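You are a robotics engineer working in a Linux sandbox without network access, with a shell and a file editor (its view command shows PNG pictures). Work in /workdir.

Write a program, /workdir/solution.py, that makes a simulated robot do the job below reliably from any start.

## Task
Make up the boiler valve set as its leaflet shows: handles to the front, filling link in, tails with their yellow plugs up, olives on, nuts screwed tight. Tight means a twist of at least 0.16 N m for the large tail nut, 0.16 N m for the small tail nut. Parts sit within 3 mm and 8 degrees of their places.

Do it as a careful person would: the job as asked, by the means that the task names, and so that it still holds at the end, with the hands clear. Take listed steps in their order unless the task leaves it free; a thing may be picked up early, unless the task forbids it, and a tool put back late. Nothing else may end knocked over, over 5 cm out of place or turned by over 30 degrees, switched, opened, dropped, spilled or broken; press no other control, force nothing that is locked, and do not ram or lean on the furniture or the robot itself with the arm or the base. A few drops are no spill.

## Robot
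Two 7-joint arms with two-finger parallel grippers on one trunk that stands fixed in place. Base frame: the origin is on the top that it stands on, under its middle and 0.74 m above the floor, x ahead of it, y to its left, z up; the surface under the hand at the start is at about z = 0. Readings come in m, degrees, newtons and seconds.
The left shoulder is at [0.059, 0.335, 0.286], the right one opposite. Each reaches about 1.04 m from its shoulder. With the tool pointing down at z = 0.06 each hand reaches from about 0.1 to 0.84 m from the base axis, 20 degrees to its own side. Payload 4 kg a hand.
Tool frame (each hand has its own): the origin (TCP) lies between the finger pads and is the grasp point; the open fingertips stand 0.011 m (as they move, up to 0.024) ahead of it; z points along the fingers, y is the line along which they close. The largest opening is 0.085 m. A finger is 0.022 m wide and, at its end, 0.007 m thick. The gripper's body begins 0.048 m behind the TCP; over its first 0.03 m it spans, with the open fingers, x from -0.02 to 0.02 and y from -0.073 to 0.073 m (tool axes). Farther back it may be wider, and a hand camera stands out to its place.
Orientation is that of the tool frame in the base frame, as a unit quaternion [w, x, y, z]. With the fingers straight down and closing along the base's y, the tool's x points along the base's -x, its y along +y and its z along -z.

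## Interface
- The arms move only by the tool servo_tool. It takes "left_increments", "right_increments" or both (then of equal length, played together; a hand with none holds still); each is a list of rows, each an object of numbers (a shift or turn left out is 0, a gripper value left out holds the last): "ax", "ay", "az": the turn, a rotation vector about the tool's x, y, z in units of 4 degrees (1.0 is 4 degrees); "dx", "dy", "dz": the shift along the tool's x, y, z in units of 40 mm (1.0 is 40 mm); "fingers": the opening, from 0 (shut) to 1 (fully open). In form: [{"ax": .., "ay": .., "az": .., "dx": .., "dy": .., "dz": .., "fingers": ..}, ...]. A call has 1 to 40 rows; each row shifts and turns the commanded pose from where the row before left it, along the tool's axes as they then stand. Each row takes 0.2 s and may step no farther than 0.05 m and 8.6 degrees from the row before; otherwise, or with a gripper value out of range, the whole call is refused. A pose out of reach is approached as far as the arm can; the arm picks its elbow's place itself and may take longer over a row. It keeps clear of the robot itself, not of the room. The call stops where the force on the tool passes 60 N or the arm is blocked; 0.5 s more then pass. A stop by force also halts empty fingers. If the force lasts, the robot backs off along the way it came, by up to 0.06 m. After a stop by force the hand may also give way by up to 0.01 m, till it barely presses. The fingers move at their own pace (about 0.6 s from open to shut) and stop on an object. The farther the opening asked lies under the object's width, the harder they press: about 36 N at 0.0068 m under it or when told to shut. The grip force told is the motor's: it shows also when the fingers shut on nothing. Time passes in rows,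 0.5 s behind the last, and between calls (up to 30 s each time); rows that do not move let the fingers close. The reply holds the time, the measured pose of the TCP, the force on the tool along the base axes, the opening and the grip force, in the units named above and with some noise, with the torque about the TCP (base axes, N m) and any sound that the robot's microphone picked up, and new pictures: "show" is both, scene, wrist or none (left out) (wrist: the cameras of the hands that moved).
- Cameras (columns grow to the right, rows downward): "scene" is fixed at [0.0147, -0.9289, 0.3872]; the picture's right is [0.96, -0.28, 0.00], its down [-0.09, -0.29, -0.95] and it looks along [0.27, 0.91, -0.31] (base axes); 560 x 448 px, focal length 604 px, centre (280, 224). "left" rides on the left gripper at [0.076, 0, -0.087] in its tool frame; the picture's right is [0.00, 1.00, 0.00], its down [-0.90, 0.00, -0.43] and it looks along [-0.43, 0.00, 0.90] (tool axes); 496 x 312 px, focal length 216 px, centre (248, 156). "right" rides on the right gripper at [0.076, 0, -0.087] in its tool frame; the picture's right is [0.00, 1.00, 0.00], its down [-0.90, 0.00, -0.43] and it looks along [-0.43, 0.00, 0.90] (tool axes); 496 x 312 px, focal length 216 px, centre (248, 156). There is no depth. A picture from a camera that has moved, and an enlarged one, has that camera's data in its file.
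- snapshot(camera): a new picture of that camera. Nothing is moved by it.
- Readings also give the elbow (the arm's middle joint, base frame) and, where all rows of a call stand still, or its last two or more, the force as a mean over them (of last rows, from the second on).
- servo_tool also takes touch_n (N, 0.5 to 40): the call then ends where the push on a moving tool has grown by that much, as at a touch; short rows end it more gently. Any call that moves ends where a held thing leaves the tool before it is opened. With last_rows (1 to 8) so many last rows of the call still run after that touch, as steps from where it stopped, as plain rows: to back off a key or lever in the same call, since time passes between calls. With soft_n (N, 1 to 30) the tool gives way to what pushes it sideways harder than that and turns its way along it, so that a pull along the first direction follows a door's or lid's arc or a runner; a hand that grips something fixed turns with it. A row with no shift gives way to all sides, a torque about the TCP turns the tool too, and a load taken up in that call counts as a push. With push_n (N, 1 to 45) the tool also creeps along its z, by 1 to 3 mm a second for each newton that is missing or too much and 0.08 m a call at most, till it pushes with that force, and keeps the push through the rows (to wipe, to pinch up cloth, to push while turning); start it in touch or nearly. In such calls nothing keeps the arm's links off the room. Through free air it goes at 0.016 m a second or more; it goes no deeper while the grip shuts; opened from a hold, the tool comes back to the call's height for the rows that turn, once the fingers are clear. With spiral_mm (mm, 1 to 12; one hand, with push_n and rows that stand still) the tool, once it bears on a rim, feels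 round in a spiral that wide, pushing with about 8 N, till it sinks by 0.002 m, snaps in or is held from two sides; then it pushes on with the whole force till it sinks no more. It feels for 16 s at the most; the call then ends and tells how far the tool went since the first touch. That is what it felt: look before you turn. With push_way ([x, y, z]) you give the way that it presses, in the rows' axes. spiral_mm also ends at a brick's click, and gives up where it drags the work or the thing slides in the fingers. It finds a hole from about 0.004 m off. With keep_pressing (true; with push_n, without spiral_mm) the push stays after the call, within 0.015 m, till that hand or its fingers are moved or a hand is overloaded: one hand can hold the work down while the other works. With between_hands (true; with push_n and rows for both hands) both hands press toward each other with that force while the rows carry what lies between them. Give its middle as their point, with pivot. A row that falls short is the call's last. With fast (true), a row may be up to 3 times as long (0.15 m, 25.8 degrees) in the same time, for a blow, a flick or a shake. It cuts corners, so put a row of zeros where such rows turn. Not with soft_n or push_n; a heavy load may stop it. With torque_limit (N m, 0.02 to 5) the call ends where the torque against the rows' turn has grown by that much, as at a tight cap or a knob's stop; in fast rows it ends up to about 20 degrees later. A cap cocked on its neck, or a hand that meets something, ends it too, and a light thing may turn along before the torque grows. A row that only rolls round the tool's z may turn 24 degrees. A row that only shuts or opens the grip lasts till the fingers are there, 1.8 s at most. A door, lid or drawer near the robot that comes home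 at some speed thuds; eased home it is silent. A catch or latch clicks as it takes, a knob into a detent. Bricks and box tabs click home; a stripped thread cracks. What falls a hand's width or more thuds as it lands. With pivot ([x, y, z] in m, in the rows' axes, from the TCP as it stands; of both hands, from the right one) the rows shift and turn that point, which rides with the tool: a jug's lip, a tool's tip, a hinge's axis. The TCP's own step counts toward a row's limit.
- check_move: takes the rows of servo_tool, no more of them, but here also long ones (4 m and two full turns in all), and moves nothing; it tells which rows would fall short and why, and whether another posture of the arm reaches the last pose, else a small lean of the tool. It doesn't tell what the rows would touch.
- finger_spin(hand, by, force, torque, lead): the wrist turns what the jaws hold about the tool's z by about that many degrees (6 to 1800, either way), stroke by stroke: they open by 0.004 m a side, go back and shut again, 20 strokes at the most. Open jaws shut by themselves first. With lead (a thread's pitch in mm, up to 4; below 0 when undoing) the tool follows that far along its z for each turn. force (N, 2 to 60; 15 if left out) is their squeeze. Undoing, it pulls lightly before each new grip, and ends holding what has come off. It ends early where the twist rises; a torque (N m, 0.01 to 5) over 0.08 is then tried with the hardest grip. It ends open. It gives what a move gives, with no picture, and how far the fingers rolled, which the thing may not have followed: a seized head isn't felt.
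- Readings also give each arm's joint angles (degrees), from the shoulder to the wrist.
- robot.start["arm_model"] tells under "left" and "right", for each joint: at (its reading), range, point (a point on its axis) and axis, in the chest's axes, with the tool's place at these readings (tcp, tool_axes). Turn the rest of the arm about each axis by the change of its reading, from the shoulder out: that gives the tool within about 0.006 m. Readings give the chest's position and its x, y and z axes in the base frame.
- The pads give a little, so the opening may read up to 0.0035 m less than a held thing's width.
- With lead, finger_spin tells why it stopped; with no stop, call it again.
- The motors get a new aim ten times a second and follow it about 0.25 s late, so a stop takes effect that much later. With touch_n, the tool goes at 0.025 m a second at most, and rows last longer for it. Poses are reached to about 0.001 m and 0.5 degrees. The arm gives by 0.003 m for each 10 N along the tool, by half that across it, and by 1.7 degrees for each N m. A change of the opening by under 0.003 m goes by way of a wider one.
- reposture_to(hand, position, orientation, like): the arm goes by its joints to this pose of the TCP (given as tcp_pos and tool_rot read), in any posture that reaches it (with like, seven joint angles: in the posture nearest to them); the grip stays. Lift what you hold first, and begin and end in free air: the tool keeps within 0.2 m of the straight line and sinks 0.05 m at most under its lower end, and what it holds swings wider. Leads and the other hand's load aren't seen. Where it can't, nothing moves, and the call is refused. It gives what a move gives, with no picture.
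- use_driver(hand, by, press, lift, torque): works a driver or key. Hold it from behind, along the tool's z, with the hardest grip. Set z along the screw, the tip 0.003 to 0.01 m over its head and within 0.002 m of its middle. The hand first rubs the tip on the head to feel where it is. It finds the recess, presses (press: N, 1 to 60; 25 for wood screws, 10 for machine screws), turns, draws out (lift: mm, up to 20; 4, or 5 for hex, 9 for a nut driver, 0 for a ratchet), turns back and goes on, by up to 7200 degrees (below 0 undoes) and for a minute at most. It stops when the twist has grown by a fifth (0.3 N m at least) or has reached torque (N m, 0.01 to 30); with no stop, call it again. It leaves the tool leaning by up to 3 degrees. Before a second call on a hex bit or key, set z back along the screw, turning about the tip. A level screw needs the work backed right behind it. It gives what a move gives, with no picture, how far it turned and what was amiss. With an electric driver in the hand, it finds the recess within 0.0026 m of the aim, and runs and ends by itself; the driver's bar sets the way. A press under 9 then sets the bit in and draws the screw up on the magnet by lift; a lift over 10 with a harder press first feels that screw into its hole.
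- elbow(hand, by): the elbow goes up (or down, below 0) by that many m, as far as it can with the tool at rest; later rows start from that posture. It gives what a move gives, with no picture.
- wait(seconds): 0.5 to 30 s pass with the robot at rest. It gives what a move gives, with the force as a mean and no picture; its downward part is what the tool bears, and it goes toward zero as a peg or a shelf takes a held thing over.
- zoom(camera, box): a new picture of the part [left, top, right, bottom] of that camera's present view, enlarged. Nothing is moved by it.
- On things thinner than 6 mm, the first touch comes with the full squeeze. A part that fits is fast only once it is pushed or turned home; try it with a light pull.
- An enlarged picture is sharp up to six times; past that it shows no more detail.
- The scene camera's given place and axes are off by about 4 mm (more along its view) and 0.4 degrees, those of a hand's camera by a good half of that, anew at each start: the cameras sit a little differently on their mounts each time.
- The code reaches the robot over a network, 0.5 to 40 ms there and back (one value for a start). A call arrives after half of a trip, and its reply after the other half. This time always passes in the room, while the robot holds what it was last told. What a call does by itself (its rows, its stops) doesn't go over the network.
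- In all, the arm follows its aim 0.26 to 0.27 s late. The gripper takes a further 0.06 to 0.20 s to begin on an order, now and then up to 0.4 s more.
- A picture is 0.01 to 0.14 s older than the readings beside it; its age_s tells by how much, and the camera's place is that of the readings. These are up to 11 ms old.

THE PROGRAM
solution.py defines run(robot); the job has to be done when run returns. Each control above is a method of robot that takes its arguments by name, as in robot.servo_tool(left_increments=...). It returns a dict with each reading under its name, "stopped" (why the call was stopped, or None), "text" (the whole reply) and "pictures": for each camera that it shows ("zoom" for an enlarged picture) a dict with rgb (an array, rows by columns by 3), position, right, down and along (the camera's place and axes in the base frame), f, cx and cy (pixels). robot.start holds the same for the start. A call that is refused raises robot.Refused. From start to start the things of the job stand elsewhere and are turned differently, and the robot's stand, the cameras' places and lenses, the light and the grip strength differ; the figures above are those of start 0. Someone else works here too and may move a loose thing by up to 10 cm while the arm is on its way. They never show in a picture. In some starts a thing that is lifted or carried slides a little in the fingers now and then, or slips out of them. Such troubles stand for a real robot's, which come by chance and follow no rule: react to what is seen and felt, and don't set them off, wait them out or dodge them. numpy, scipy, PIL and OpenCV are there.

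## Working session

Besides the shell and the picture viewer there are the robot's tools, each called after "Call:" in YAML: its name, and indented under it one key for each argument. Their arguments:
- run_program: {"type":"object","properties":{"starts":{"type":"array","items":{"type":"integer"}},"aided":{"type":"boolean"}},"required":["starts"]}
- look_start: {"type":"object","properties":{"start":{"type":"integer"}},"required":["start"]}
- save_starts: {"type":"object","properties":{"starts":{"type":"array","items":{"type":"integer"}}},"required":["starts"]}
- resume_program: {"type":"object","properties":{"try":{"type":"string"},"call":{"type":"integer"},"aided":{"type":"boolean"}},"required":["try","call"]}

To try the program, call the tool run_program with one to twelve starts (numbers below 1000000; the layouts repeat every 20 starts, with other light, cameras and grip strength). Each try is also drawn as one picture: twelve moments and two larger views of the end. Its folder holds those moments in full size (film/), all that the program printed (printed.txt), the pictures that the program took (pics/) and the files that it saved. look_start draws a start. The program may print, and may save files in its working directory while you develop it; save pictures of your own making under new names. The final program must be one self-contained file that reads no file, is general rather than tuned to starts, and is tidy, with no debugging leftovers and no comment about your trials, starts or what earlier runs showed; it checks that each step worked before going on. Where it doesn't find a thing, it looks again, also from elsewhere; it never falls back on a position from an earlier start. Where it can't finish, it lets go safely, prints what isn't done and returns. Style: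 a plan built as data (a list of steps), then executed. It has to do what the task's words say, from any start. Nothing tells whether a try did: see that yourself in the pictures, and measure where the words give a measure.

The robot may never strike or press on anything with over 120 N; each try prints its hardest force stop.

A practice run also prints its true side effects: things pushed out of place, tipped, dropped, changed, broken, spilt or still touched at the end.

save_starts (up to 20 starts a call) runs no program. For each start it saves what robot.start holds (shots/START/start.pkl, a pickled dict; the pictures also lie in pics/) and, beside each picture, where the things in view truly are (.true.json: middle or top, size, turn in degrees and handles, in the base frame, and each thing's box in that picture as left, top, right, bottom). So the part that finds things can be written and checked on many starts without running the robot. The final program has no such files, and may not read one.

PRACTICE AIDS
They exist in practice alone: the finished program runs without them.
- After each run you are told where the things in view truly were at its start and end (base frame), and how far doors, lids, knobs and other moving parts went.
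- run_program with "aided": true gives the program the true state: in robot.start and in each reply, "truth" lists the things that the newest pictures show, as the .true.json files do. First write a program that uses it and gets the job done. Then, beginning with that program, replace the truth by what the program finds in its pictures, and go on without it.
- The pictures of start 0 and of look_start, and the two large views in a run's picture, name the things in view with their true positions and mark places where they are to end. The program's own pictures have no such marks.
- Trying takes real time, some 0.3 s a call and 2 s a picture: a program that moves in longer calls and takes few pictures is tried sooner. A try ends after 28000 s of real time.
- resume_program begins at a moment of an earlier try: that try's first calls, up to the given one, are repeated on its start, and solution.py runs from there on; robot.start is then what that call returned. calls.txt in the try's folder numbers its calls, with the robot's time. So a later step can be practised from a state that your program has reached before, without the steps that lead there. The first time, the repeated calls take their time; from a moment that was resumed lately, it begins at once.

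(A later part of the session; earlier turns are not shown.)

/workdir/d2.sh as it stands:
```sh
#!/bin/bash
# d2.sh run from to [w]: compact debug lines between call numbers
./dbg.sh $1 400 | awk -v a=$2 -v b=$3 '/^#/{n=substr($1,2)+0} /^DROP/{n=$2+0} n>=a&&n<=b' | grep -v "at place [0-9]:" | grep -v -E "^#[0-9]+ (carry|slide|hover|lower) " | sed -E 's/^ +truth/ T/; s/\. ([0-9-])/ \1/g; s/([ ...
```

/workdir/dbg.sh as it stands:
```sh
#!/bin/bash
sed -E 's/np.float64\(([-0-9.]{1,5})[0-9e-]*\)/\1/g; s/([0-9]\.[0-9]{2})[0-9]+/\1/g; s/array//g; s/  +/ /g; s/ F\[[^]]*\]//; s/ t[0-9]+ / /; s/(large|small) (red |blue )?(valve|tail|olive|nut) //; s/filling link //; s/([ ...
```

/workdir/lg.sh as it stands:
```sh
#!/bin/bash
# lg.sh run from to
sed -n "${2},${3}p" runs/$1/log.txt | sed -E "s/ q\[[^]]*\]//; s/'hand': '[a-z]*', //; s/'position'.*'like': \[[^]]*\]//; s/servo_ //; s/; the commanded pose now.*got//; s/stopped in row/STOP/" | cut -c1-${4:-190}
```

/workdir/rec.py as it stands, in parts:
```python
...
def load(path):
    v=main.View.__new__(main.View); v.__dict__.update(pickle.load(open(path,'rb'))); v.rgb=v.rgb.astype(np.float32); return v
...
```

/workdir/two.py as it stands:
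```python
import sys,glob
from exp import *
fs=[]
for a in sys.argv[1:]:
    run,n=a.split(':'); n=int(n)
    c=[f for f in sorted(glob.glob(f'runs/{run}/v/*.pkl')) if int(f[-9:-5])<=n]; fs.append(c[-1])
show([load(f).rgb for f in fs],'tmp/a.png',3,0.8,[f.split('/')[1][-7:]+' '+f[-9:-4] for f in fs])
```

View /workdir/runs/037_start96/film.png

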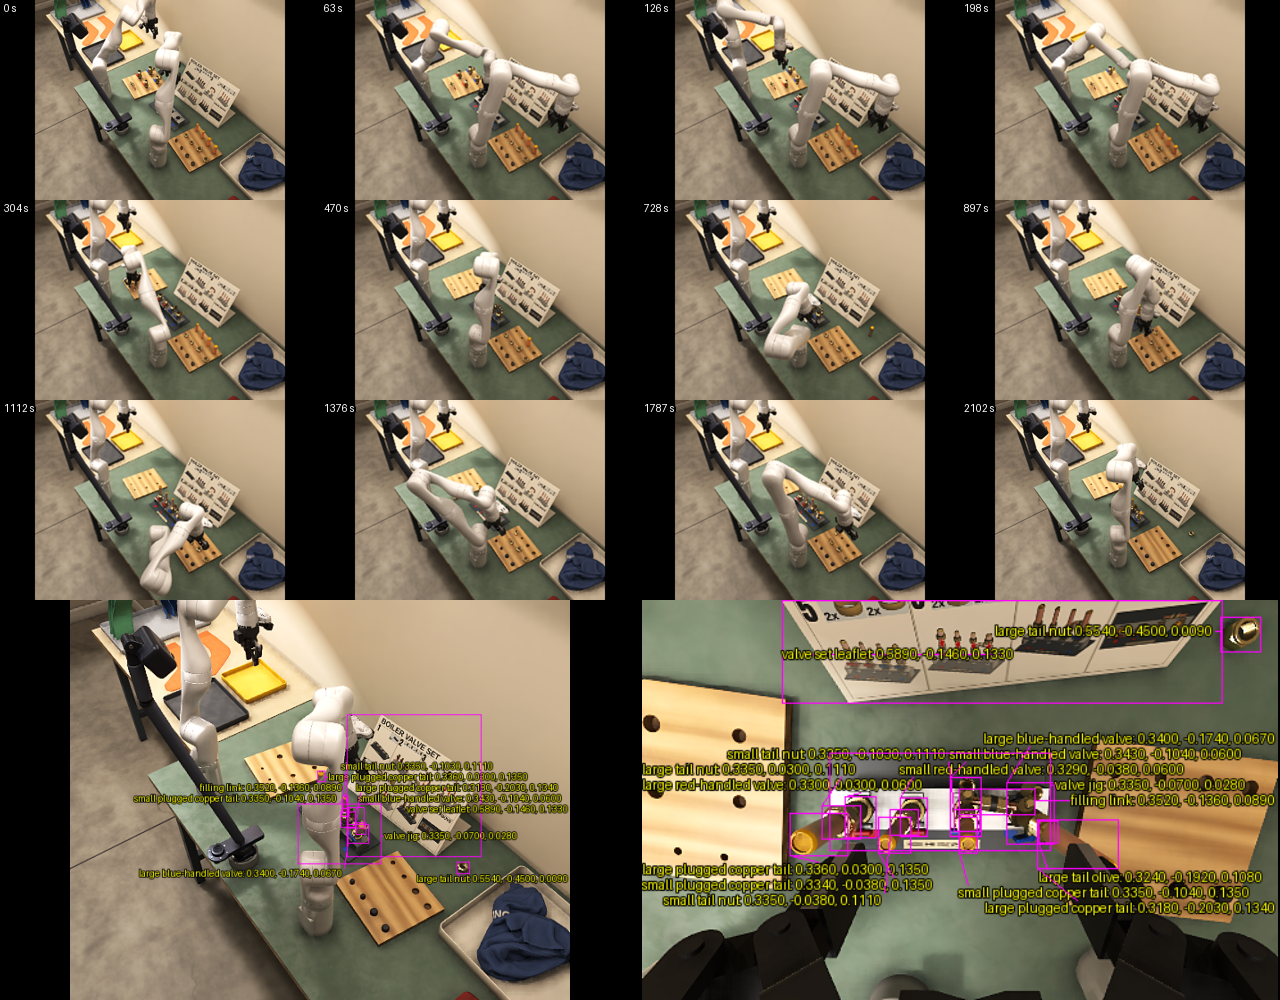

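```bash
cd /workdir; ./d2.sh 037_start96 1344 1570 170 | head -60; python3 - <<'E'
import pickle,glob,numpy as np
last=None
for f in sorted(glob.glob('/workdir/runs/037_start96/v/*.pkl')):
    t=pickle.load(open(f,'rb')).get('truth') or []
    for x in t:
        if x['name'].startswith('large blue'):
            k=(tuple(np.round(np.array(x['centre'])*500).astype(int)*2),x['tilt'])
            if k!=last: print(f[-9:],k)
            last=k
E
```

```text
#1344 target w17 ([335, -103, 181], 0.16, 0.67) err[-0 0 0.1] yaw-155 tilt1
#1358 down w17 2.36
#1362 felt w17 True
#1373 confirm w52 ([283, -499, 35], ([0.28, -0 , 0.04], 16.5))  T [[284, -500, 26], 0), [301, -423, 26], 0)]
#1380 gripped w31 err[-0 0 0.5] yaw-43 tilt0
#1386 target w31 ([335, 29, 181], 0.16, 0.64) err[ 0 -0 0.1] yaw91 tilt0
#1396 down w31 4.45
#1403 confirm w43 ([294, -361, 35], ([0 , -0.36, 0.04], 24.5))  T [[363, -323, 26], 0), [295, -362, 26], 0)]
#1408 gripped w24 err[-0 -0 0.5] yaw-95 tilt0
#1414 target w24 ([334, -37, 181], 0.16, 0.63) err[ 0 -0 0.2] yaw30 tilt0
#1429 down w24 4.52
#1436 confirm w43 ([363, -322, 35], ([0.36, -0.32, 0.04], 21.0))  T [[363, -323, 26], 0), [335, -38, 111], 0)]
#1446 gripped w23 err[-0 -0 0.5] yaw-99 tilt0
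#1452 target w23 ([335, -103, 181], 0.16, 0.65) err[-0 0 0.5] yaw-30 tilt1
#1463 down w23 3.61
#1470 confirm w51 ([300, -422, 35], ([0 , -0.42, 0.04], 45.0))  T [[335, 30, 111], 0), [301, -423, 26], 0)]
#1474 gripped w32 err[-0 0 0.5] yaw-135 tilt0
#1480 target w32 ([329, -162, 181], 0.16, 0.19) err[ 0 -0 0.2] yaw-30 tilt1
#1493 target w32 ([328, -162, 181], -1.5, 0.19) err[-0 -1 0.4] yaw-31 tilt0
#1493 trouble w32 the place for the large nut is not to be seen
#1501 set down w32 (-2, 0, [-0.35, 0.21, 0.03])
#1520 trouble w85 the place for the large nut is not to be seen
#1534 trouble w85 the place for the large nut is not to be seen
#1548 trouble w85 the place for the large nut is not to be seen
#1562 trouble w85 the place for the large nut is not to be seen
Traceback (most recent call last):
 File "/workdir/main.py", line 1721, in carry_out
 self.attempt(arm, step, thorough)
 ~~~~~~~~~~~~^^^^^^^^^^^^^^^^^^^^^
 File "/workdir/main.py", line 1700, in attempt
 placed = self.found_in_place(arm, step) if step in self.in_doubt else None
 ~~~~~~~~~~~~~~~~~~~^^^^^^^^^^^
 File "/workdir/main.py", line 1662, in found_in_place
 raise Trouble(f"the place for the {part.name} is not to be seen")
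main.Trouble: the place for the is not to be seen

During handling of the above exception, another exception occurred:

Traceback (most recent call last):
 File "/workdir/stress.py", line 67, in run
 try: main.run(robot)
 ~~~~~~~~^^^^^^^
 File "/workdir/main.py", line 1752, in run
 if step in left_to_do and job.carry_out(step, *manner):
 ~~~~~~~~~~~~~^^^^^^^^^^^^^^^
 File "/workdir/stress.py", line 54, in carry_out
 try: ok=out(self,step,thorough,other); passes[step]=passes.get(step,0)+1
 ~~~^^^^^^^^^^^^^^^^^^^^^^^^^^
 File "/workdir/main.py", line 1725, in carry_out
 self.debug("trouble", arm, step.part, None, trouble)
 ~~~~~~~~~~^^^^^^^^^^^^^^^^^^^^^^^^^^^^^^^^^^^^^^^^^^
 File "/workdir/stress.py", line 24, in debug
 if robot.n>LIMIT: raise Enough()
 ^^^^^^^^^^^^^^
stress.Enough
0005r.pkl ((np.int64(450), np.int64(310), np.int64(48)), 0)
0168l.pkl ((np.int64(304), np.int64(-170), np.int64(188)), 0)
0171l.pkl ((np.int64(344), np.int64(-170), np.int64(188)), 0)
0182l.pkl ((np.int64(344), np.int64(-168), np.int64(98)), 0)
0188l.pkl ((np.int64(344), np.int64(-168), np.int64(60)), 0)
0655r.pkl ((np.int64(342), np.int64(-168), np.int64(60)), 0)
0789r.pkl ((np.int64(340), np.int64(-174), np.int64(68)), 23)
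```

```bash
cd /workdir; ./d2.sh 037_start96 645 812 190 | head -40; ls runs/037_start96/v | awk '$1>"0655" && $1<"0800"' | grep pkl | tr '\n' ' '; python3 - <<'E'
import pickle,glob,numpy as np
for f in sorted(glob.glob('/workdir/runs/037_start96/v/*.pkl')):
    if not 740<int(f[-9:-5])<800: continue
    t=pickle.load(open(f,'rb')).get('truth') or []
    print(f[-9:],[(x['name'][:12],np.round(np.array(x['centre'])*1000).astype(int).tolist(),x['tilt']) for x in t if x['name'].startswith(('large blue','fill'))])
E
```

```text
#650 down w22 0.82
#655 seated w41 ([-0.22, 0.04, 0. ], 0.0)
#664 confirm w45 ([298, -298, 32], None)  T [[205, -474, 28], 0), [212, -412, 28], 0)]
#667 confirm w45 ([301, -424, 32], None)
#670 confirm w45 ([213, -411, 32], ([0.21, -0.41, 0.03], 0.0))
#677 gripped w25 err[0 0 0. ] yaw-96 tilt0
#684 target w25 ([335, 29, 181], 0.16, 0.60) err[-0 -0 -0.2] yaw-96 tilt0
#699 down w25 1.54
#703 felt w24 True
#710 confirm w37 ([298, -297, 32], None)  T [[220, -350, 29], 0)]
#713 confirm w37 ([292, -358, 32], None)
#716 confirm w37 ([225, -290, 32], ([0.23, -0.29, 0.03], 0.0))  T [[227, -289, 29], 4), [220, -350, 29], 0)]
#721 gripped w18 err[-0 0 1. ] yaw-97 tilt4
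#728 target w18 ([335, -37, 181], 0.16, 0.60) err[ -74 -314 -166] yaw-97 tilt0
#743 down w18 1.98
#747 felt w17 True
#754 confirm w44 ([298, -298, 32], None)  T [[205, -474, 28], 0), [336, 30, 107], 0)]
#757 confirm w44 ([301, -424, 32], None)
#760 confirm w44 ([206, -473, 32], ([0 , -0.47, 0.03], 0.0))
#764 gripped w25 err[ 0 -0 -0. ] yaw-96 tilt0
#771 target w25 ([334, -168, 181], 0.16, 0.63) err[-0 -0 -0.5] yaw-96 tilt0
#780 down w25 5.86
#784 felt w24 True
#789 confirm w37 ([298, -297, 32], None)  T [[219, -351, 29], 0)]
#792 confirm w37 ([292, -358, 32], None)
#795 confirm w37 ([219, -351, 32], ([0.22, -0.35, 0.03], 0.0))
#801 gripped w18 err[-0 0 -0.] yaw-96 tilt1
DROP 809 sopL [ 226 -350 239]
#809 trouble w0 dropped
0655r.pkl 0657r.pkl 0659r.pkl 0661r.pkl 0664r.pkl 0667r.pkl 0670r.pkl 0679r.pkl 0684r.pkl 0687r.pkl 0698r.pkl 0710r.pkl 0713r.pkl 0716r.pkl 0723r.pkl 0728r.pkl 0731r.pkl 0742r.pkl 0754r.pkl 0757r.pkl 0760r.pkl 0766r.pkl 0771r.pkl 0774r.pkl 0779r.pkl 0789r.pkl 0792r.pkl 0795r.pkl 0742r.pkl [('large blue-h', [342, -169, 60], 0), ('filling link', [368, -136, 92], 0)]
0754r.pkl [('large blue-h', [342, -169, 60], 0), ('filling link', [368, -136, 92], 0)]
0757r.pkl [('large blue-h', [342, -169, 60], 0), ('filling link', [368, -136, 92], 0)]
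0760r.pkl [('large blue-h', [342, -169, 60], 0), ('filling link', [368, -136, 92], 0)]
0766r.pkl [('large blue-h', [342, -169, 60], 0), ('filling link', [368, -136, 92], 0)]
0771r.pkl [('large blue-h', [342, -169, 60], 0), ('filling link', [368, -136, 92], 0)]
0774r.pkl [('large blue-h', [342, -169, 60], 0), ('filling link', [368, -136, 92], 0)]
0779r.pkl [('large blue-h', [342, -169, 60], 0), ('filling link', [368, -136, 92], 0)]
0789r.pkl [('large blue-h', [340, -174, 67], 23), ('filling link', [352, -136, 89], 160)]
0792r.pkl [('large blue-h', [340, -174, 67], 23), ('filling link', [352, -136, 89], 160)]
0795r.pkl [('large blue-h', [340, -174, 67], 23), ('filling link', [352, -136, 89], 160)]
```

```bash
cd /workdir; sed -n 775,790p runs/037_start96/log.txt | cut -c1-330 | sed -E "s/'position'.*'like': \[[^]]*\]//"; echo; sed -n 738,752p runs/037_start96/log.txt | cut -c1-200 | sed -E "s/'position'.*'like': \[[^]]*\]//"; python3 two.py 037_start96:774 037_start96:779 037_start96:789
```

```text
#775 970.3 servo_ r n1  p[340.7, -168.3, 217.7] q[-0.001, 0.991, -0.001, -0.137] F[-0.7, -0.4, 0.7] T[0.03, -0.01, 0.01] w25.2 g25.2 J[5, 21, -25, 103, 1, 72, -30]  
#776 971.2 servo_ r n2  p[340.7, -168.4, 209.4] q[-0.001, 0.991, -0.001, -0.137] F[0.1, -0.1, 0.4] T[-0.02, 0.02, -0.02] w25.2 g25.7 J[5, 21, -24, 104, 1, 70, -30]  
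#777 972.2 servo_ r n2  p[340.7, -168.5, 208.1] q[-0.001, 0.991, -0.001, -0.137] F[0.7, 0.3, -0.3] T[0.04, -0.01, 0.0] w25.2 g25.4 J[5, 21, -24, 104, 1, 70, -30]  
#778 972.9 servo_ r n1  p[340.7, -168.5, 208.2] q[-0.001, 0.991, -0.001, -0.137] F[-1.2, -1.0, -0.5] T[-0.03, -0.01, -0.01] w25.2 g25.3 J[5, 21, -24, 104, 1, 70, -30]  
#779 zoom {'camera': 'right', 'box': [120, 106, 383, 271]}
#780 981.0 servo_ r n38 {'touch_n': 5} p[341.0, -168.1, 131.7] q[-0.001, 0.991, -0.001, -0.137] F[0.3, 0.0, 1.6] T[-0.01, 0.0, 0.0] w25.2 g25.8 J[7, 29, -22, 111, 4, 56, -31] stopped in row 37 (right hand): the force on the tool changed by as much as was asked; the commanded pose now lies on the row's line, as far along as the t
#781 981.9 servo_ r n1  p[341.0, -168.1, 131.7] q[-0.001, 0.991, -0.001, -0.137] F[0.1, -1.2, 0.7] T[-0.01, 0.02, 0.03] w32.4 g0.1 J[7, 29, -22, 111, 4, 56, -31]  
#782 983.3 servo_ r n4  p[346.5, -168.3, 144.9] q[-0.001, 0.971, 0.003, -0.24] F[0.7, 0.7, 0.1] T[0.01, -0.03, -0.01] w32.4 g0.1 J[6, 36, -22, 100, 1, 72, -27]  
#783 984.6 servo_ r n4 {'touch_n': 5} p[346.0, -168.3, 126.0] q[0.002, 0.97, 0.002, -0.243] F[0.1, -1.1, -0.8] T[0.01, -0.02, 0.0] w32.4 g0.0 J[6, 38, -22, 100, 1, 70, -27]  
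#784 985.5 servo_ r n1  p[346.0, -168.3, 126.2] q[0.002, 0.97, 0.002, -0.243] F[0.1, -1.1, 1.4] T[0.05, 0.0, -0.02] w24.6 g25.6 J[6, 38, -22, 100, 1, 70, -27]  
#785 987.0 servo_ r n1  p[346.0, -168.3, 126.1] q[0.003, 0.97, 0.002, -0.243] F[0.2, 0.0, -0.4] T[0.0, -0.01, -0.01] w33.2 g0.1 J[6, 38, -22, 100, 1, 70, -27]  
#786 988.3 servo_ r n4  p[346.3, -168.2, 205.2] q[0.002, 0.971, 0.003, -0.24] F[-0.2, 0.6, 1.0] T[0.04, 0.03, -0.01] w33.2 g0.2 J[5, 31, -23, 95, -1, 81, -27]  
#787 991.0 servo_ r n9  p[271.9, -297.3, 95.1] q[0.0, 0.999, 0.003, -0.034] F[0.6, -1.3, 0.0] T[-0.02, -0.02, -0.01] w37.9 g0.2 J[-6, 16, -16, 141, 8, 28, -17]  
#788 991.7 servo_ r n1  p[272.0, -297.3, 95.5] q[0.0, 0.999, 0.003, -0.033] F[-0.4, 0.2, -0.2] T[0.01, 0.01, 0.03] w37.9 g0.0 J[-6, 16, -16, 141, 8, 28, -17]  
#789 zoom {'camera': 'right', 'box': [183, 81, 319, 166]}
#790 993.1 servo_ r n3  p[268.1, -358.7, 96.1] q[0.001, 0.999, 0.003, -0.051] F[0.4, -0.2, 0.1] T[-0.02, 0.02, 0.0] w37.9 g0.0 J[-21, 17, -17, 140, 11, 30, -5]  

#738 924.3 servo_ r n1  p[342.3, -37.3, 207.2] q[0.002, 0.987, 0.001, -0.158] F[0.0, 0.2, -1.3] T[0.0, 0.02, 0.01] w18.0 g25.7 J[25, 31, -20, 89, -2, 75, -42]  
#739 925.2 servo_ r n1  p[341.0, -36.5, 207.6] q[0.001, 0.988, 0.0, -0.157] F[0.6, 0.5, 0.3] T[-0.02, 0.01, -0.01] w18.0 g25.9 J[25, 31, -20, 90, -2, 75, -43]  
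#740 926.0 servo_ r n1  p[341.5, -38.0, 207.5] q[-0.002, 0.988, -0.003, -0.156] F[-0.2, -0.8, 0.5] T[-0.02, 0.02, -0.01] w18.0 g26.4 J[24, 30, -20, 90, -2, 74, -42]  
#741 926.7 servo_ r n1  p[341.2, -37.5, 207.7] q[-0.002, 0.988, -0.002, -0.155] F[-0.3, -0.3, 0.2] T[0.0, 0.0, 0.04] w18.0 g26.2 J[24, 30, -20, 90, -2, 74, -43]  
#742 zoom {'camera': 'right', 'box': [121, 106, 383, 271]}
#743 935.0 servo_ r n38 {'touch_n': 5} p[340.9, -37.7, 126.8] q[0.0, 0.988, -0.002, -0.152] F[0.5, 0.2, 0.5] T[0.02, 0.01, 0.0] w18.0 g26.1 J[26, 37, -19, 96, -1, 62, -42] stopped in row 38 (right han
#744 936.1 servo_ r n1  p[340.9, -37.7, 126.8] q[0.0, 0.988, -0.002, -0.152] F[-0.2, 0.7, 0.4] T[-0.03, -0.05, 0.01] w25.9 g0.2 J[26, 37, -19, 96, -1, 62, -42]  
#745 937.4 servo_ r n4  p[347.0, -37.4, 145.0] q[0.002, 0.969, 0.003, -0.247] F[0.0, 0.8, -0.8] T[-0.02, 0.01, 0.0] w25.9 g0.1 J[22, 42, -20, 86, -4, 76, -38]  
#746 938.8 servo_ r n4 {'touch_n': 5} p[347.2, -37.4, 127.3] q[0.001, 0.969, 0.003, -0.246] F[0.2, -0.2, -0.2] T[-0.03, 0.05, -0.02] w25.9 g0.0 J[22, 44, -20, 87, -4, 74, -37]  
#747 939.7 servo_ r n1  p[347.0, -37.6, 127.2] q[0.001, 0.969, 0.003, -0.246] F[-0.4, 0.0, -0.4] T[-0.03, 0.01, -0.03] w17.8 g26.1 J[22, 44, -20, 87, -4, 74, -37]  
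#748 941.0 servo_ r n1  p[347.0, -37.6, 127.1] q[0.001, 0.969, 0.003, -0.246] F[0.4, -0.1, -0.5] T[0.0, 0.0, -0.02] w26.0 g0.1 J[22, 44, -20, 87, -4, 74, -37]  
#749 942.4 servo_ r n4  p[346.5, -36.3, 205.8] q[0.001, 0.969, 0.003, -0.245] F[0.4, 0.6, -0.1] T[0.02, 0.0, -0.03] w26.0 g0.1 J[22, 38, -20, 82, -6, 84, -39]  
#750 943.6 servo_ r n2  p[346.5, -37.0, 261.0] q[0.0, 0.97, 0.002, -0.244] F[-0.8, -0.6, -0.5] T[-0.02, 0.03, 0.01] w26.0 g0.1 J[22, 34, -20, 76, -7, 92, -40]  
#751 946.3 repost r n0 {'hand': 'right', 'position': [0.2731979798643399, -0.2979999999999905, 0.26], 'orientation': [0.0, 0.9993908270190957, 0.0, -0.03489949670250097], 'like': [9.78524164295815, 10
#752 948.4 servo_ r n8  p[272.9, -297.1, 96.3] q[0.0, 0.999, 0.0, -0.037] F[-0.5, -0.6, 0.4] T[-0.01, -0.02, 0.0] w44.9 g0.1 J[-1, 16, -10, 140, 4, 28, -13]  
```

View /workdir/tmp/a.png

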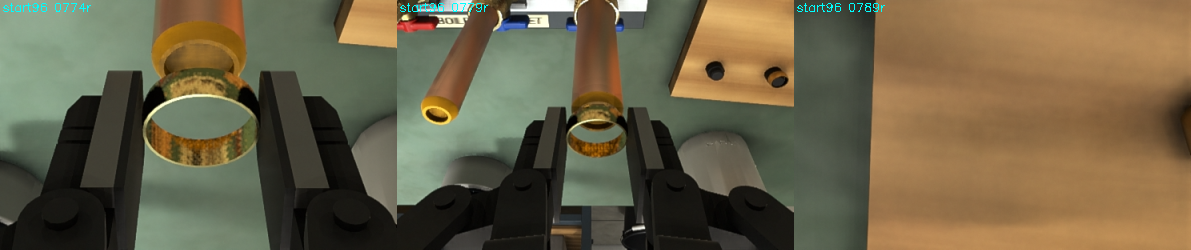

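```bash
cd /workdir; ./lg.sh 037_start98 199 206 200; ./lg.sh 037_start98 257 260 170; ./lg.sh 037_start98 293 296 170;  python3 two.py 037_start98:243 037_start98:247 037_start98:250
```

```text
#199 268.1 r n3  p[268.9, 361.2, 175.1] F[-0.4, 1.3, -0.5] T[0.0, -0.02, 0.0] w0.0 g29.8 J[68, 67, 8, 18, -24, 92, 29]  
#200 269.6 r n1  p[268.9, 361.2, 175.1] F[-0.3, -0.1, 0.1] T[0.03, -0.01, 0.01] w10.1 g0.2 J[68, 67, 8, 18, -24, 92, 29]  
#201 270.7 r n3  p[279.2, 353.2, 218.9] F[0.4, -0.4, 0.3] T[0.02, -0.02, -0.01] w10.1 g0.1 J[65, 71, 8, 2, -24, 104, 25]  
#202 271.5 r n1  p[279.5, 352.9, 220.7] F[-0.1, 0.5, 0.0] T[-0.01, 0.02, 0.0] w10.1 g0.0 J[65, 71, 8, 1, -24, 104, 25]  
#203 272.6 r n2  p[278.5, 351.0, 230.1] F[-0.4, 0.4, 1.1] T[0.0, -0.03, 0.01] w10.1 g0.0 J[65, 70, 9, 2, -26, 105, 25]  
#204 273.8 r n3  p[278.6, 350.9, 229.9] F[0.6, -0.2, 0.2] T[-0.01, 0.0, 0.05] w10.1 g0.1 J[65, 70, 9, 2, -26, 105, 25]  
#205 275.1 r n1  p[277.8, 349.9, 239.7] F[-0.3, -0.2, -0.3] T[0.01, 0.03, 0.01] w10.1 g0.1 J[65, 70, 9, 1, -26, 105, 25]  
#206 276.2 r n3  p[277.8, 349.9, 239.7] F[0.6, 0.7, -0.2] T[0.04, 0.02, 0.0] w10.1 g0.1 J[65, 70, 9, 1, -26, 105, 25]  
#257 363.3 l n2  p[213.2, 396.9, 260.2] F[0.0, 0.3, -0.4] T[0.0, -0.02, -0.02] w31.7 g0.0 J[-60, 7, -2, 122, -18, 84, 156]  
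#258 371.8 l n21 {'touch_n': 6} p[214.5, 397.3, 59.7] F[-0.9, 0.0, -0.3] T[-0.02, 0.02, -0.01] w31.7 g0.0 J[-70, 39, -16, 135, -15, 39, 160]  
#259 373.7 l n8 {'touch_n': 6} p[214.5, 383.4, 42.3] F[-0.2, 0.1, 2.1] T[-0.01, -0.03, 0.03] w32.4 g0.2 J[-73, 43, -22, 137, -10, 32, 154] STOP 7 (left hand): the force o
#260 374.8 l n3  p[214.5, 383.3, 42.3] F[0.8, 1.2, 0.7] T[0.02, -0.01, 0.02] w32.4 g0.3 J[-73, 43, -22, 137, -10, 32, 154]  
#293 435.6 l n2  p[211.8, 329.8, 259.4] F[0.5, 0.9, -0.2] T[-0.03, -0.01, 0.01] w32.8 g0.1 J[60, 11, 2, 130, 25, 85, -159]  
#294 444.5 l n21 {'touch_n': 6} p[211.1, 331.7, 51.7] F[0.0, 0.0, -1.3] T[0.01, 0.0, -0.03] w32.8 g0.1 J[74, 51, 22, 139, 19, 36, -162]  
#295 446.1 l n8 {'touch_n': 6} p[211.8, 344.3, 40.3] F[0.2, -1.3, 0.7] T[0.01, 0.01, 0.01] w33.0 g0.2 J[76, 55, 27, 141, 15, 30, -156] STOP 6 (left hand): the force on th
#296 447.3 l n3  p[211.9, 344.2, 40.3] F[-0.7, 0.3, 0.2] T[0.02, -0.03, -0.03] w33.0 g0.1 J[76, 55, 27, 141, 15, 30, -156]  
```

View /workdir/tmp/a.png

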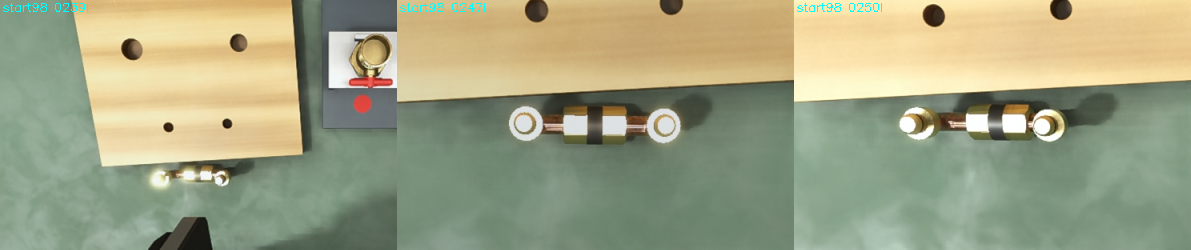

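```bash
cd /workdir; ./d2.sh 037_start93 741 1175 150 | grep -v "strays \[\]" | head -40; echo =====; ./d2.sh 037_start90 1266 1565 150 | grep -v "strays \[\]" | head -40
```

```text
DROP 741 ltoL [ 552 -403 212]
#741 trouble w0 dropped
#760 strays [([627, -399, 11], 90, 0.69), ([442, -359, 8.23], 171, 0.39), ([560, -217, 22], 160, 0.38), ([437, -424, 8.62], 174, 0.38)]  T [[336, 78, 
#775 examined w85 ([628, -399, 11], 90, 0.7)
#778 rescue w35 ([603, -400, 28], 2, 0, 0)
#786 gripped w21 err[-45 -1 14] yaw-88 tilt90
#790 trouble w0 the held thing left the tool; the commanded pose is now the measured one
#806 strays [([627, -325, 11], 90, 0.71), ([484, -205, 7.91], 98, 0.49), ([466, -392, 78], 137, 0.44)]  T [[336, 78, 135], 0), [673, -336, 11], 90)]
#817 examined w84 ([627, -325, 11], 90, 0.77)
#832 examined w84 
#847 strays [([443, -363, 9.97], 145, 0.82), ([286, -354, 3.92], 153, 0.76), ([364, -365, 16], 151, 0.68), ([290, -293, 2 ], 160, 0.61)]
#860 examined w84 
#875 examined w84 
#890 examined w84 
#905 examined w84 
#920 strays [([361, -291, 94], 6, 0.7), ([389, -232, 19], 168, 0.5), ([362, -357, 7.79], 171, 0.49), ([286, -351, 24], 138, 0.48)]
#933 examined w84 
#948 examined w84 
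#963 examined w84 
#978 examined w84 
#991 confirm w41 ([318, -191, 97], None)
#1002 confirm w41 ([389, -237, 97], None)
#1005 confirm w41 ([318, -191, 97], None)
#1020 strays [([366, -289, 53], 172, 0.62), ([453, -302, 4.71], 165, 0.48), ([372, -100, 17], 134, 0.45), ([372, -60, 25], 131, 0.44)]
#1033 examined w85 
#1048 examined w85 
#1063 examined w85 
#1078 strays [([369, -296, 9.12], 154, 0.65), ([534, -234, 14], 113, 0.63), ([386, -227, 31], 161, 0.61), ([559, -239, 57], 134, 0.51)]
#1093 examined w85 
#1108 examined w85 
#1123 examined w85 
#1134 strays [([627, -325, 11], 90, 0.79), ([556, -156, 58], 114, 0.49), ([533, -209, 4.61], 136, 0.44)]
#1145 examined w85 ([627, -325, 12], 90, 0.78)
#1160 examined w85 
#1173 strays [([385, -235, 39], 166, 0.65), ([360, -417, 18], 168, 0.65), ([555, -169, 69], 132, 0.51), ([555, -152, 11], 123, 0.51)]
DEAD at place 4
=====

DROP 1266 sooL [ 232 -250 225]
#1266 trouble w0 dropped
#1276 strays [([259, -261, 32], 0, 0.75), ([262, -324, 32], 0, 0.73), ([335, -257, 24], 0, 0.68), ([338, -319, 24], 0, 0.66), ([243, -247, 24], 0, 0.6
#1291 examined w85 
#1306 examined w85 
#1321 examined w85 
#1336 examined w85 
#1347 examined w85 ([241, -244, 28], 55, 0.7)
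#1354 rescue w30 ([238, -239, 44], -61, 36, 0)
#1359 gripped w18 err[ 2 -4 9.5] yaw-123 tilt46
#1365 set down w18 (-19, -151, [-0.83, 0.31, 24])
#1372 confirm w38 ([504, -399, 7. ], None)  T [[505, -399, 9], 58), [285, 13, 107], 0)]
#1385 strays [([537, -398, 8 ], 90, 0.48), ([478, -395, 15], 0, 0.45), ([534, -416, 8 ], 90, 0.45), ([500, -415, 8 ], 90, 0.45), ([505, -399, 7. ], 0,
#1400 examined w84 
#1415 examined w84 
#1430 examined w84 
#1445 examined w84 
#1460 examined w84 ([506, -396, 11], 58, 0.56)
#1461 rescue w30 ([503, -402, 29], 65, 8, 0)
#1463 trouble w30 something is in the way of the small olive
#1481 strays [([500, -417, 8 ], 90, 0.46), ([533, -417, 8 ], 90, 0.45), ([505, -400, 7. ], 0, 0.45), ([468, -391, 8 ], 90, 0.43), ([474, -377, 8 ], 90
#1496 examined w85 
#1511 examined w85 
#1526 examined w85 ([505, -397, 11], 55, 0.59)
#1529 rescue w30 ([506, -396, 29], -110, 10, 0)
#1531 trouble w30 something is in the way of the small olive
#1547 strays [([534, -399, 8 ], 90, 0.48), ([505, -401, 7. ], 0, 0.46), ([486, -412, 15], 0, 0.45), ([467, -394, 8 ], 90, 0.44), ([533, -417, 8 ], 90,
#1562 examined w85 
Traceback (most recent call last):
 File "/workdir/stress.py", line 67, in run
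 try: main.run(robot)
 ~~~~~~~~^^^^^^^
 File "/workdir/main.py", line 1752, in run
 if step in left_to_do and job.carry_out(step, *manner):
 ~~~~~~~~~~~~~^^^^^^^^^^^^^^^
 File "/workdir/stress.py", line 54, in carry_out
 try: ok=out(self,step,thorough,other); passes[step]=passes.get(step,0)+1
 ~~~^^^^^^^^^^^^^^^^^^^^^^^^^^
 File "/workdir/main.py", line 1721, in carry_out
```

```bash
cd /workdir; sed -n 1,94p parts/50_parts.py; cat ed.py; cat resume1.py
```

```text
# ---------------------------------------------------------------- the parts

@dataclass(frozen=True)
class Part:
    """Heights and lengths count from the middle of the part's top (of the link: the middle of its body).

    waiting, fitted: the top's height on the board and in the set. width, cover: where the fingers hold it and how
    far down. grips: the same (as cover, width) for a long part that has fallen. The rest is how it looks, in mm:
    radii of its rims, round lengths (from, to, radius) and steps (depth, radius) along it, a coloured band (depth,
    radius), and round lengths that branch off (one end, the other end, radius).
    """
    name: str
    family: str
    rim: tuple
    rough: tuple
    waiting: float
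    fitted: float
    length: float
    width: float
    cover: float
    profile: tuple = ()
    steps: tuple = ()
    band: tuple = ()
    colour: str = ""
    handle: tuple = ()
    foot_rim: tuple = ()
    grips: tuple = ()
    branches: tuple = ()

    @property
    def tall(self):
        return self.family in ("valve", "tail")


def valve(size, colour):
    rim, width, handle, band, (thread, body, flange, clip, sleeve) = {
        "large": ((12.0, 12.95), 0.026, (-0.0237, 0.0203, -0.0265), "blue", (13.2, 13.2, 17.5, 13.5, 11.0)),
        "small": ((8.5, 9.5), 0.0232, (-0.0223, 0.019, -0.0287), "green", (10.3, 11.4, 15.5, 11.3, 9.0))}[size]
    profile = (0, 14, thread), (18, 42, body), (58, 65, clip), (66, 87, sleeve)
    steps = (46.5, flange), (53.3, flange), (65, clip), (87, sleeve)
    grips = (0.022, width), (0.061, 2 * flange * MM), (0.088, 2 * sleeve * MM)
    return Part(f"{size} {colour} valve", "valve", rim, rim, 0.092, 0.1033, 0.087, width, 0.041,
                profile, steps, (band, 62, clip), colour, handle, grips=grips)


def tail(size):
    rim, rough, width = {"large": ((7.95, 9.2), (9.2, 11.0), 0.0218), "small": ((4.45, 5.7), (5.7, 7.5), 0.0148)}[size]
    return Part(f"{size} tail", "tail", rim, rough, 0.097, 0.181, 0.092, width, 0.036,
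                ((4, 92, rough[1]),), ((4, rough[1]), (92, rough[1])), ("yellow", 1.5, rim[1] + 1),
                grips=tuple((depth, width) for depth in (0.036, 0.057, 0.078)))


def olive(size):
    rim, rough, width = {"large": ((11.2, 11.95), (8.8, 12.2), 0.0245), "small": ((7.7, 8.45), (5.4, 8.7), 0.0176)}[size]
    return Part(f"{size} olive", "olive", rim, rough, 0.032, 0.1103, 0.007, width, 0.008,
                ((0, 7, rough[1]),), ((7, rim[1]),), ("brass", 3.5, rough[1]))


def nut(size):
    rim, foot_rim, width = {"large": ((11.55, 14.35), (13.3, 15.65), 0.032), "small": ((8.1, 10.4), (10.1, 11.55), 0.0237)}[size]
    return Part(f"{size} nut", "nut", rim, rim, 0.0355, 0.1205, 0.0185, width, 0.016,
                ((-0.5, 3.5, rim[1] + 0.4),), band=("brass", 9, foot_rim[1]), foot_rim=foot_rim)


LINK = Part("filling link", "link", (), (), 0.042, 0.105, 0.036, 0.0194, 0.021,
            ((-25, -16.5, 5), (-15, -5, 8.9), (-4, 4, 9.8), (5, 15, 8.9), (16.5, 25, 5)),
            ((-16, 8.9), (-4, 9.8), (4, 9.8), (16, 8.9)), ("brass", 10, 8.9),
            branches=tuple(((0, way * y, z), (0, way * end_y, end_z), radius) for way in (-1, 1) for y, z, end_y, end_z, radius in (
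                (28, -1.2, 31.8, -5, 5), (33, -9, 33, -15, 5), (33, -17.5, 33, -24.5, 7.5), (33, -27, 33, -32, 5))))
COLLARS_DEPTH, COLLARS_WIDTH = 0.021, 0.081
PORT_RIM, PORT_TOP, PORT_BEHIND = (7.05, 8.4), 0.080, 0.0334
NUT_SHOULDER = 0.0035
SUPPORTS = (0.0, 0.008, 0.017)


def upright_heights(part):
    """Where the part's top is when it stands in its place on the board, on the table, the jig's foot or the board."""
    return [part.waiting, *(support + part.length for support in SUPPORTS)]


def hexagon(across_flats):
    """With corners along x."""
    corners = [heading(60 * k) * across_flats / np.sqrt(3) for k in range(7)]
    return joined(stroke(0.9 * a + 0.1 * b, 0.1 * a + 0.9 * b) for a, b in zip(corners, corners[1:]))


def link_outline(flat=False):
    """Body, band, pipe and collars from above, with the length along y; `flat` leaves out what depends on the slant."""
    corners = np.array([(9.7, 0, 0), (4.8, 0, 8.4), (-4.8, 0, 8.4), (-9.7, 0, 0)]) * MM
    band = circle(9.8 * MM, 32).moved((0, 0, 0), turn((1, 0, 0), 90))
    collar = circle(7.5 * MM, 32)
    pieces = []
def edit(p,*pairs):
    s=open('/workdir/parts/'+p).read()
    for a,b in pairs:
        assert s.count(a)==1,(s.count(a),a); s=s.replace(a,b)
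    open('/workdir/parts/'+p,'w').write(s)
def between(p,a,b,new):
    s=open('/workdir/parts/'+p).read(); i=s.index(a); j=s.index(b,i) if b else len(s)
    open('/workdir/parts/'+p,'w').write(s[:i]+new+s[j:])
"""dev: resume an earlier try and recover one part"""
from devrun import *
import re,glob
CASES={83:('034_start83',tail('small'),(335.6,-70),'right'),82:('034_start82',nut('small'),(285.6,30),'right'),81:('034_start81',LINK,(335.4,-70),'left')}
def run(robot):
    n=int(re.search(r'start(\d+)',os.getcwd()).group(1)); old,part,org,side=CASES[n]
    robot=instrument(robot); main.print=robot.P; job=main.Job(robot); arm=getattr(job,side)
    job.origin=np.r_[org,0]/1000; job.jig=Jig(at_height(job.origin,JIG_TOP),0.0); job.tops=[(0.1033,None)]*4
    arm.mount=load(sorted(glob.glob(f'/workdir/runs/{old}/v/*{side[0]}.pkl'))[-1]).mount
    def state(): return [(np.round(np.array(t['centre'])*1000).astype(int).tolist(),t['tilt']) for t in robot.truth or [] if t['name']==part_name(part)]
    arm.picture(); print(state()); c=min(state(),key=lambda s:s[0][2]); job.note_fall(part,np.array(c[0])/1000)
    for _ in range(3):
        try:
            job.pick(arm,part,*job.find(arm,part,True)); print('picked',robot.n); break
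        except Trouble as t:
            print(robot.n,t,state()); job.recover(arm,part)
        if robot.n>200: break
```

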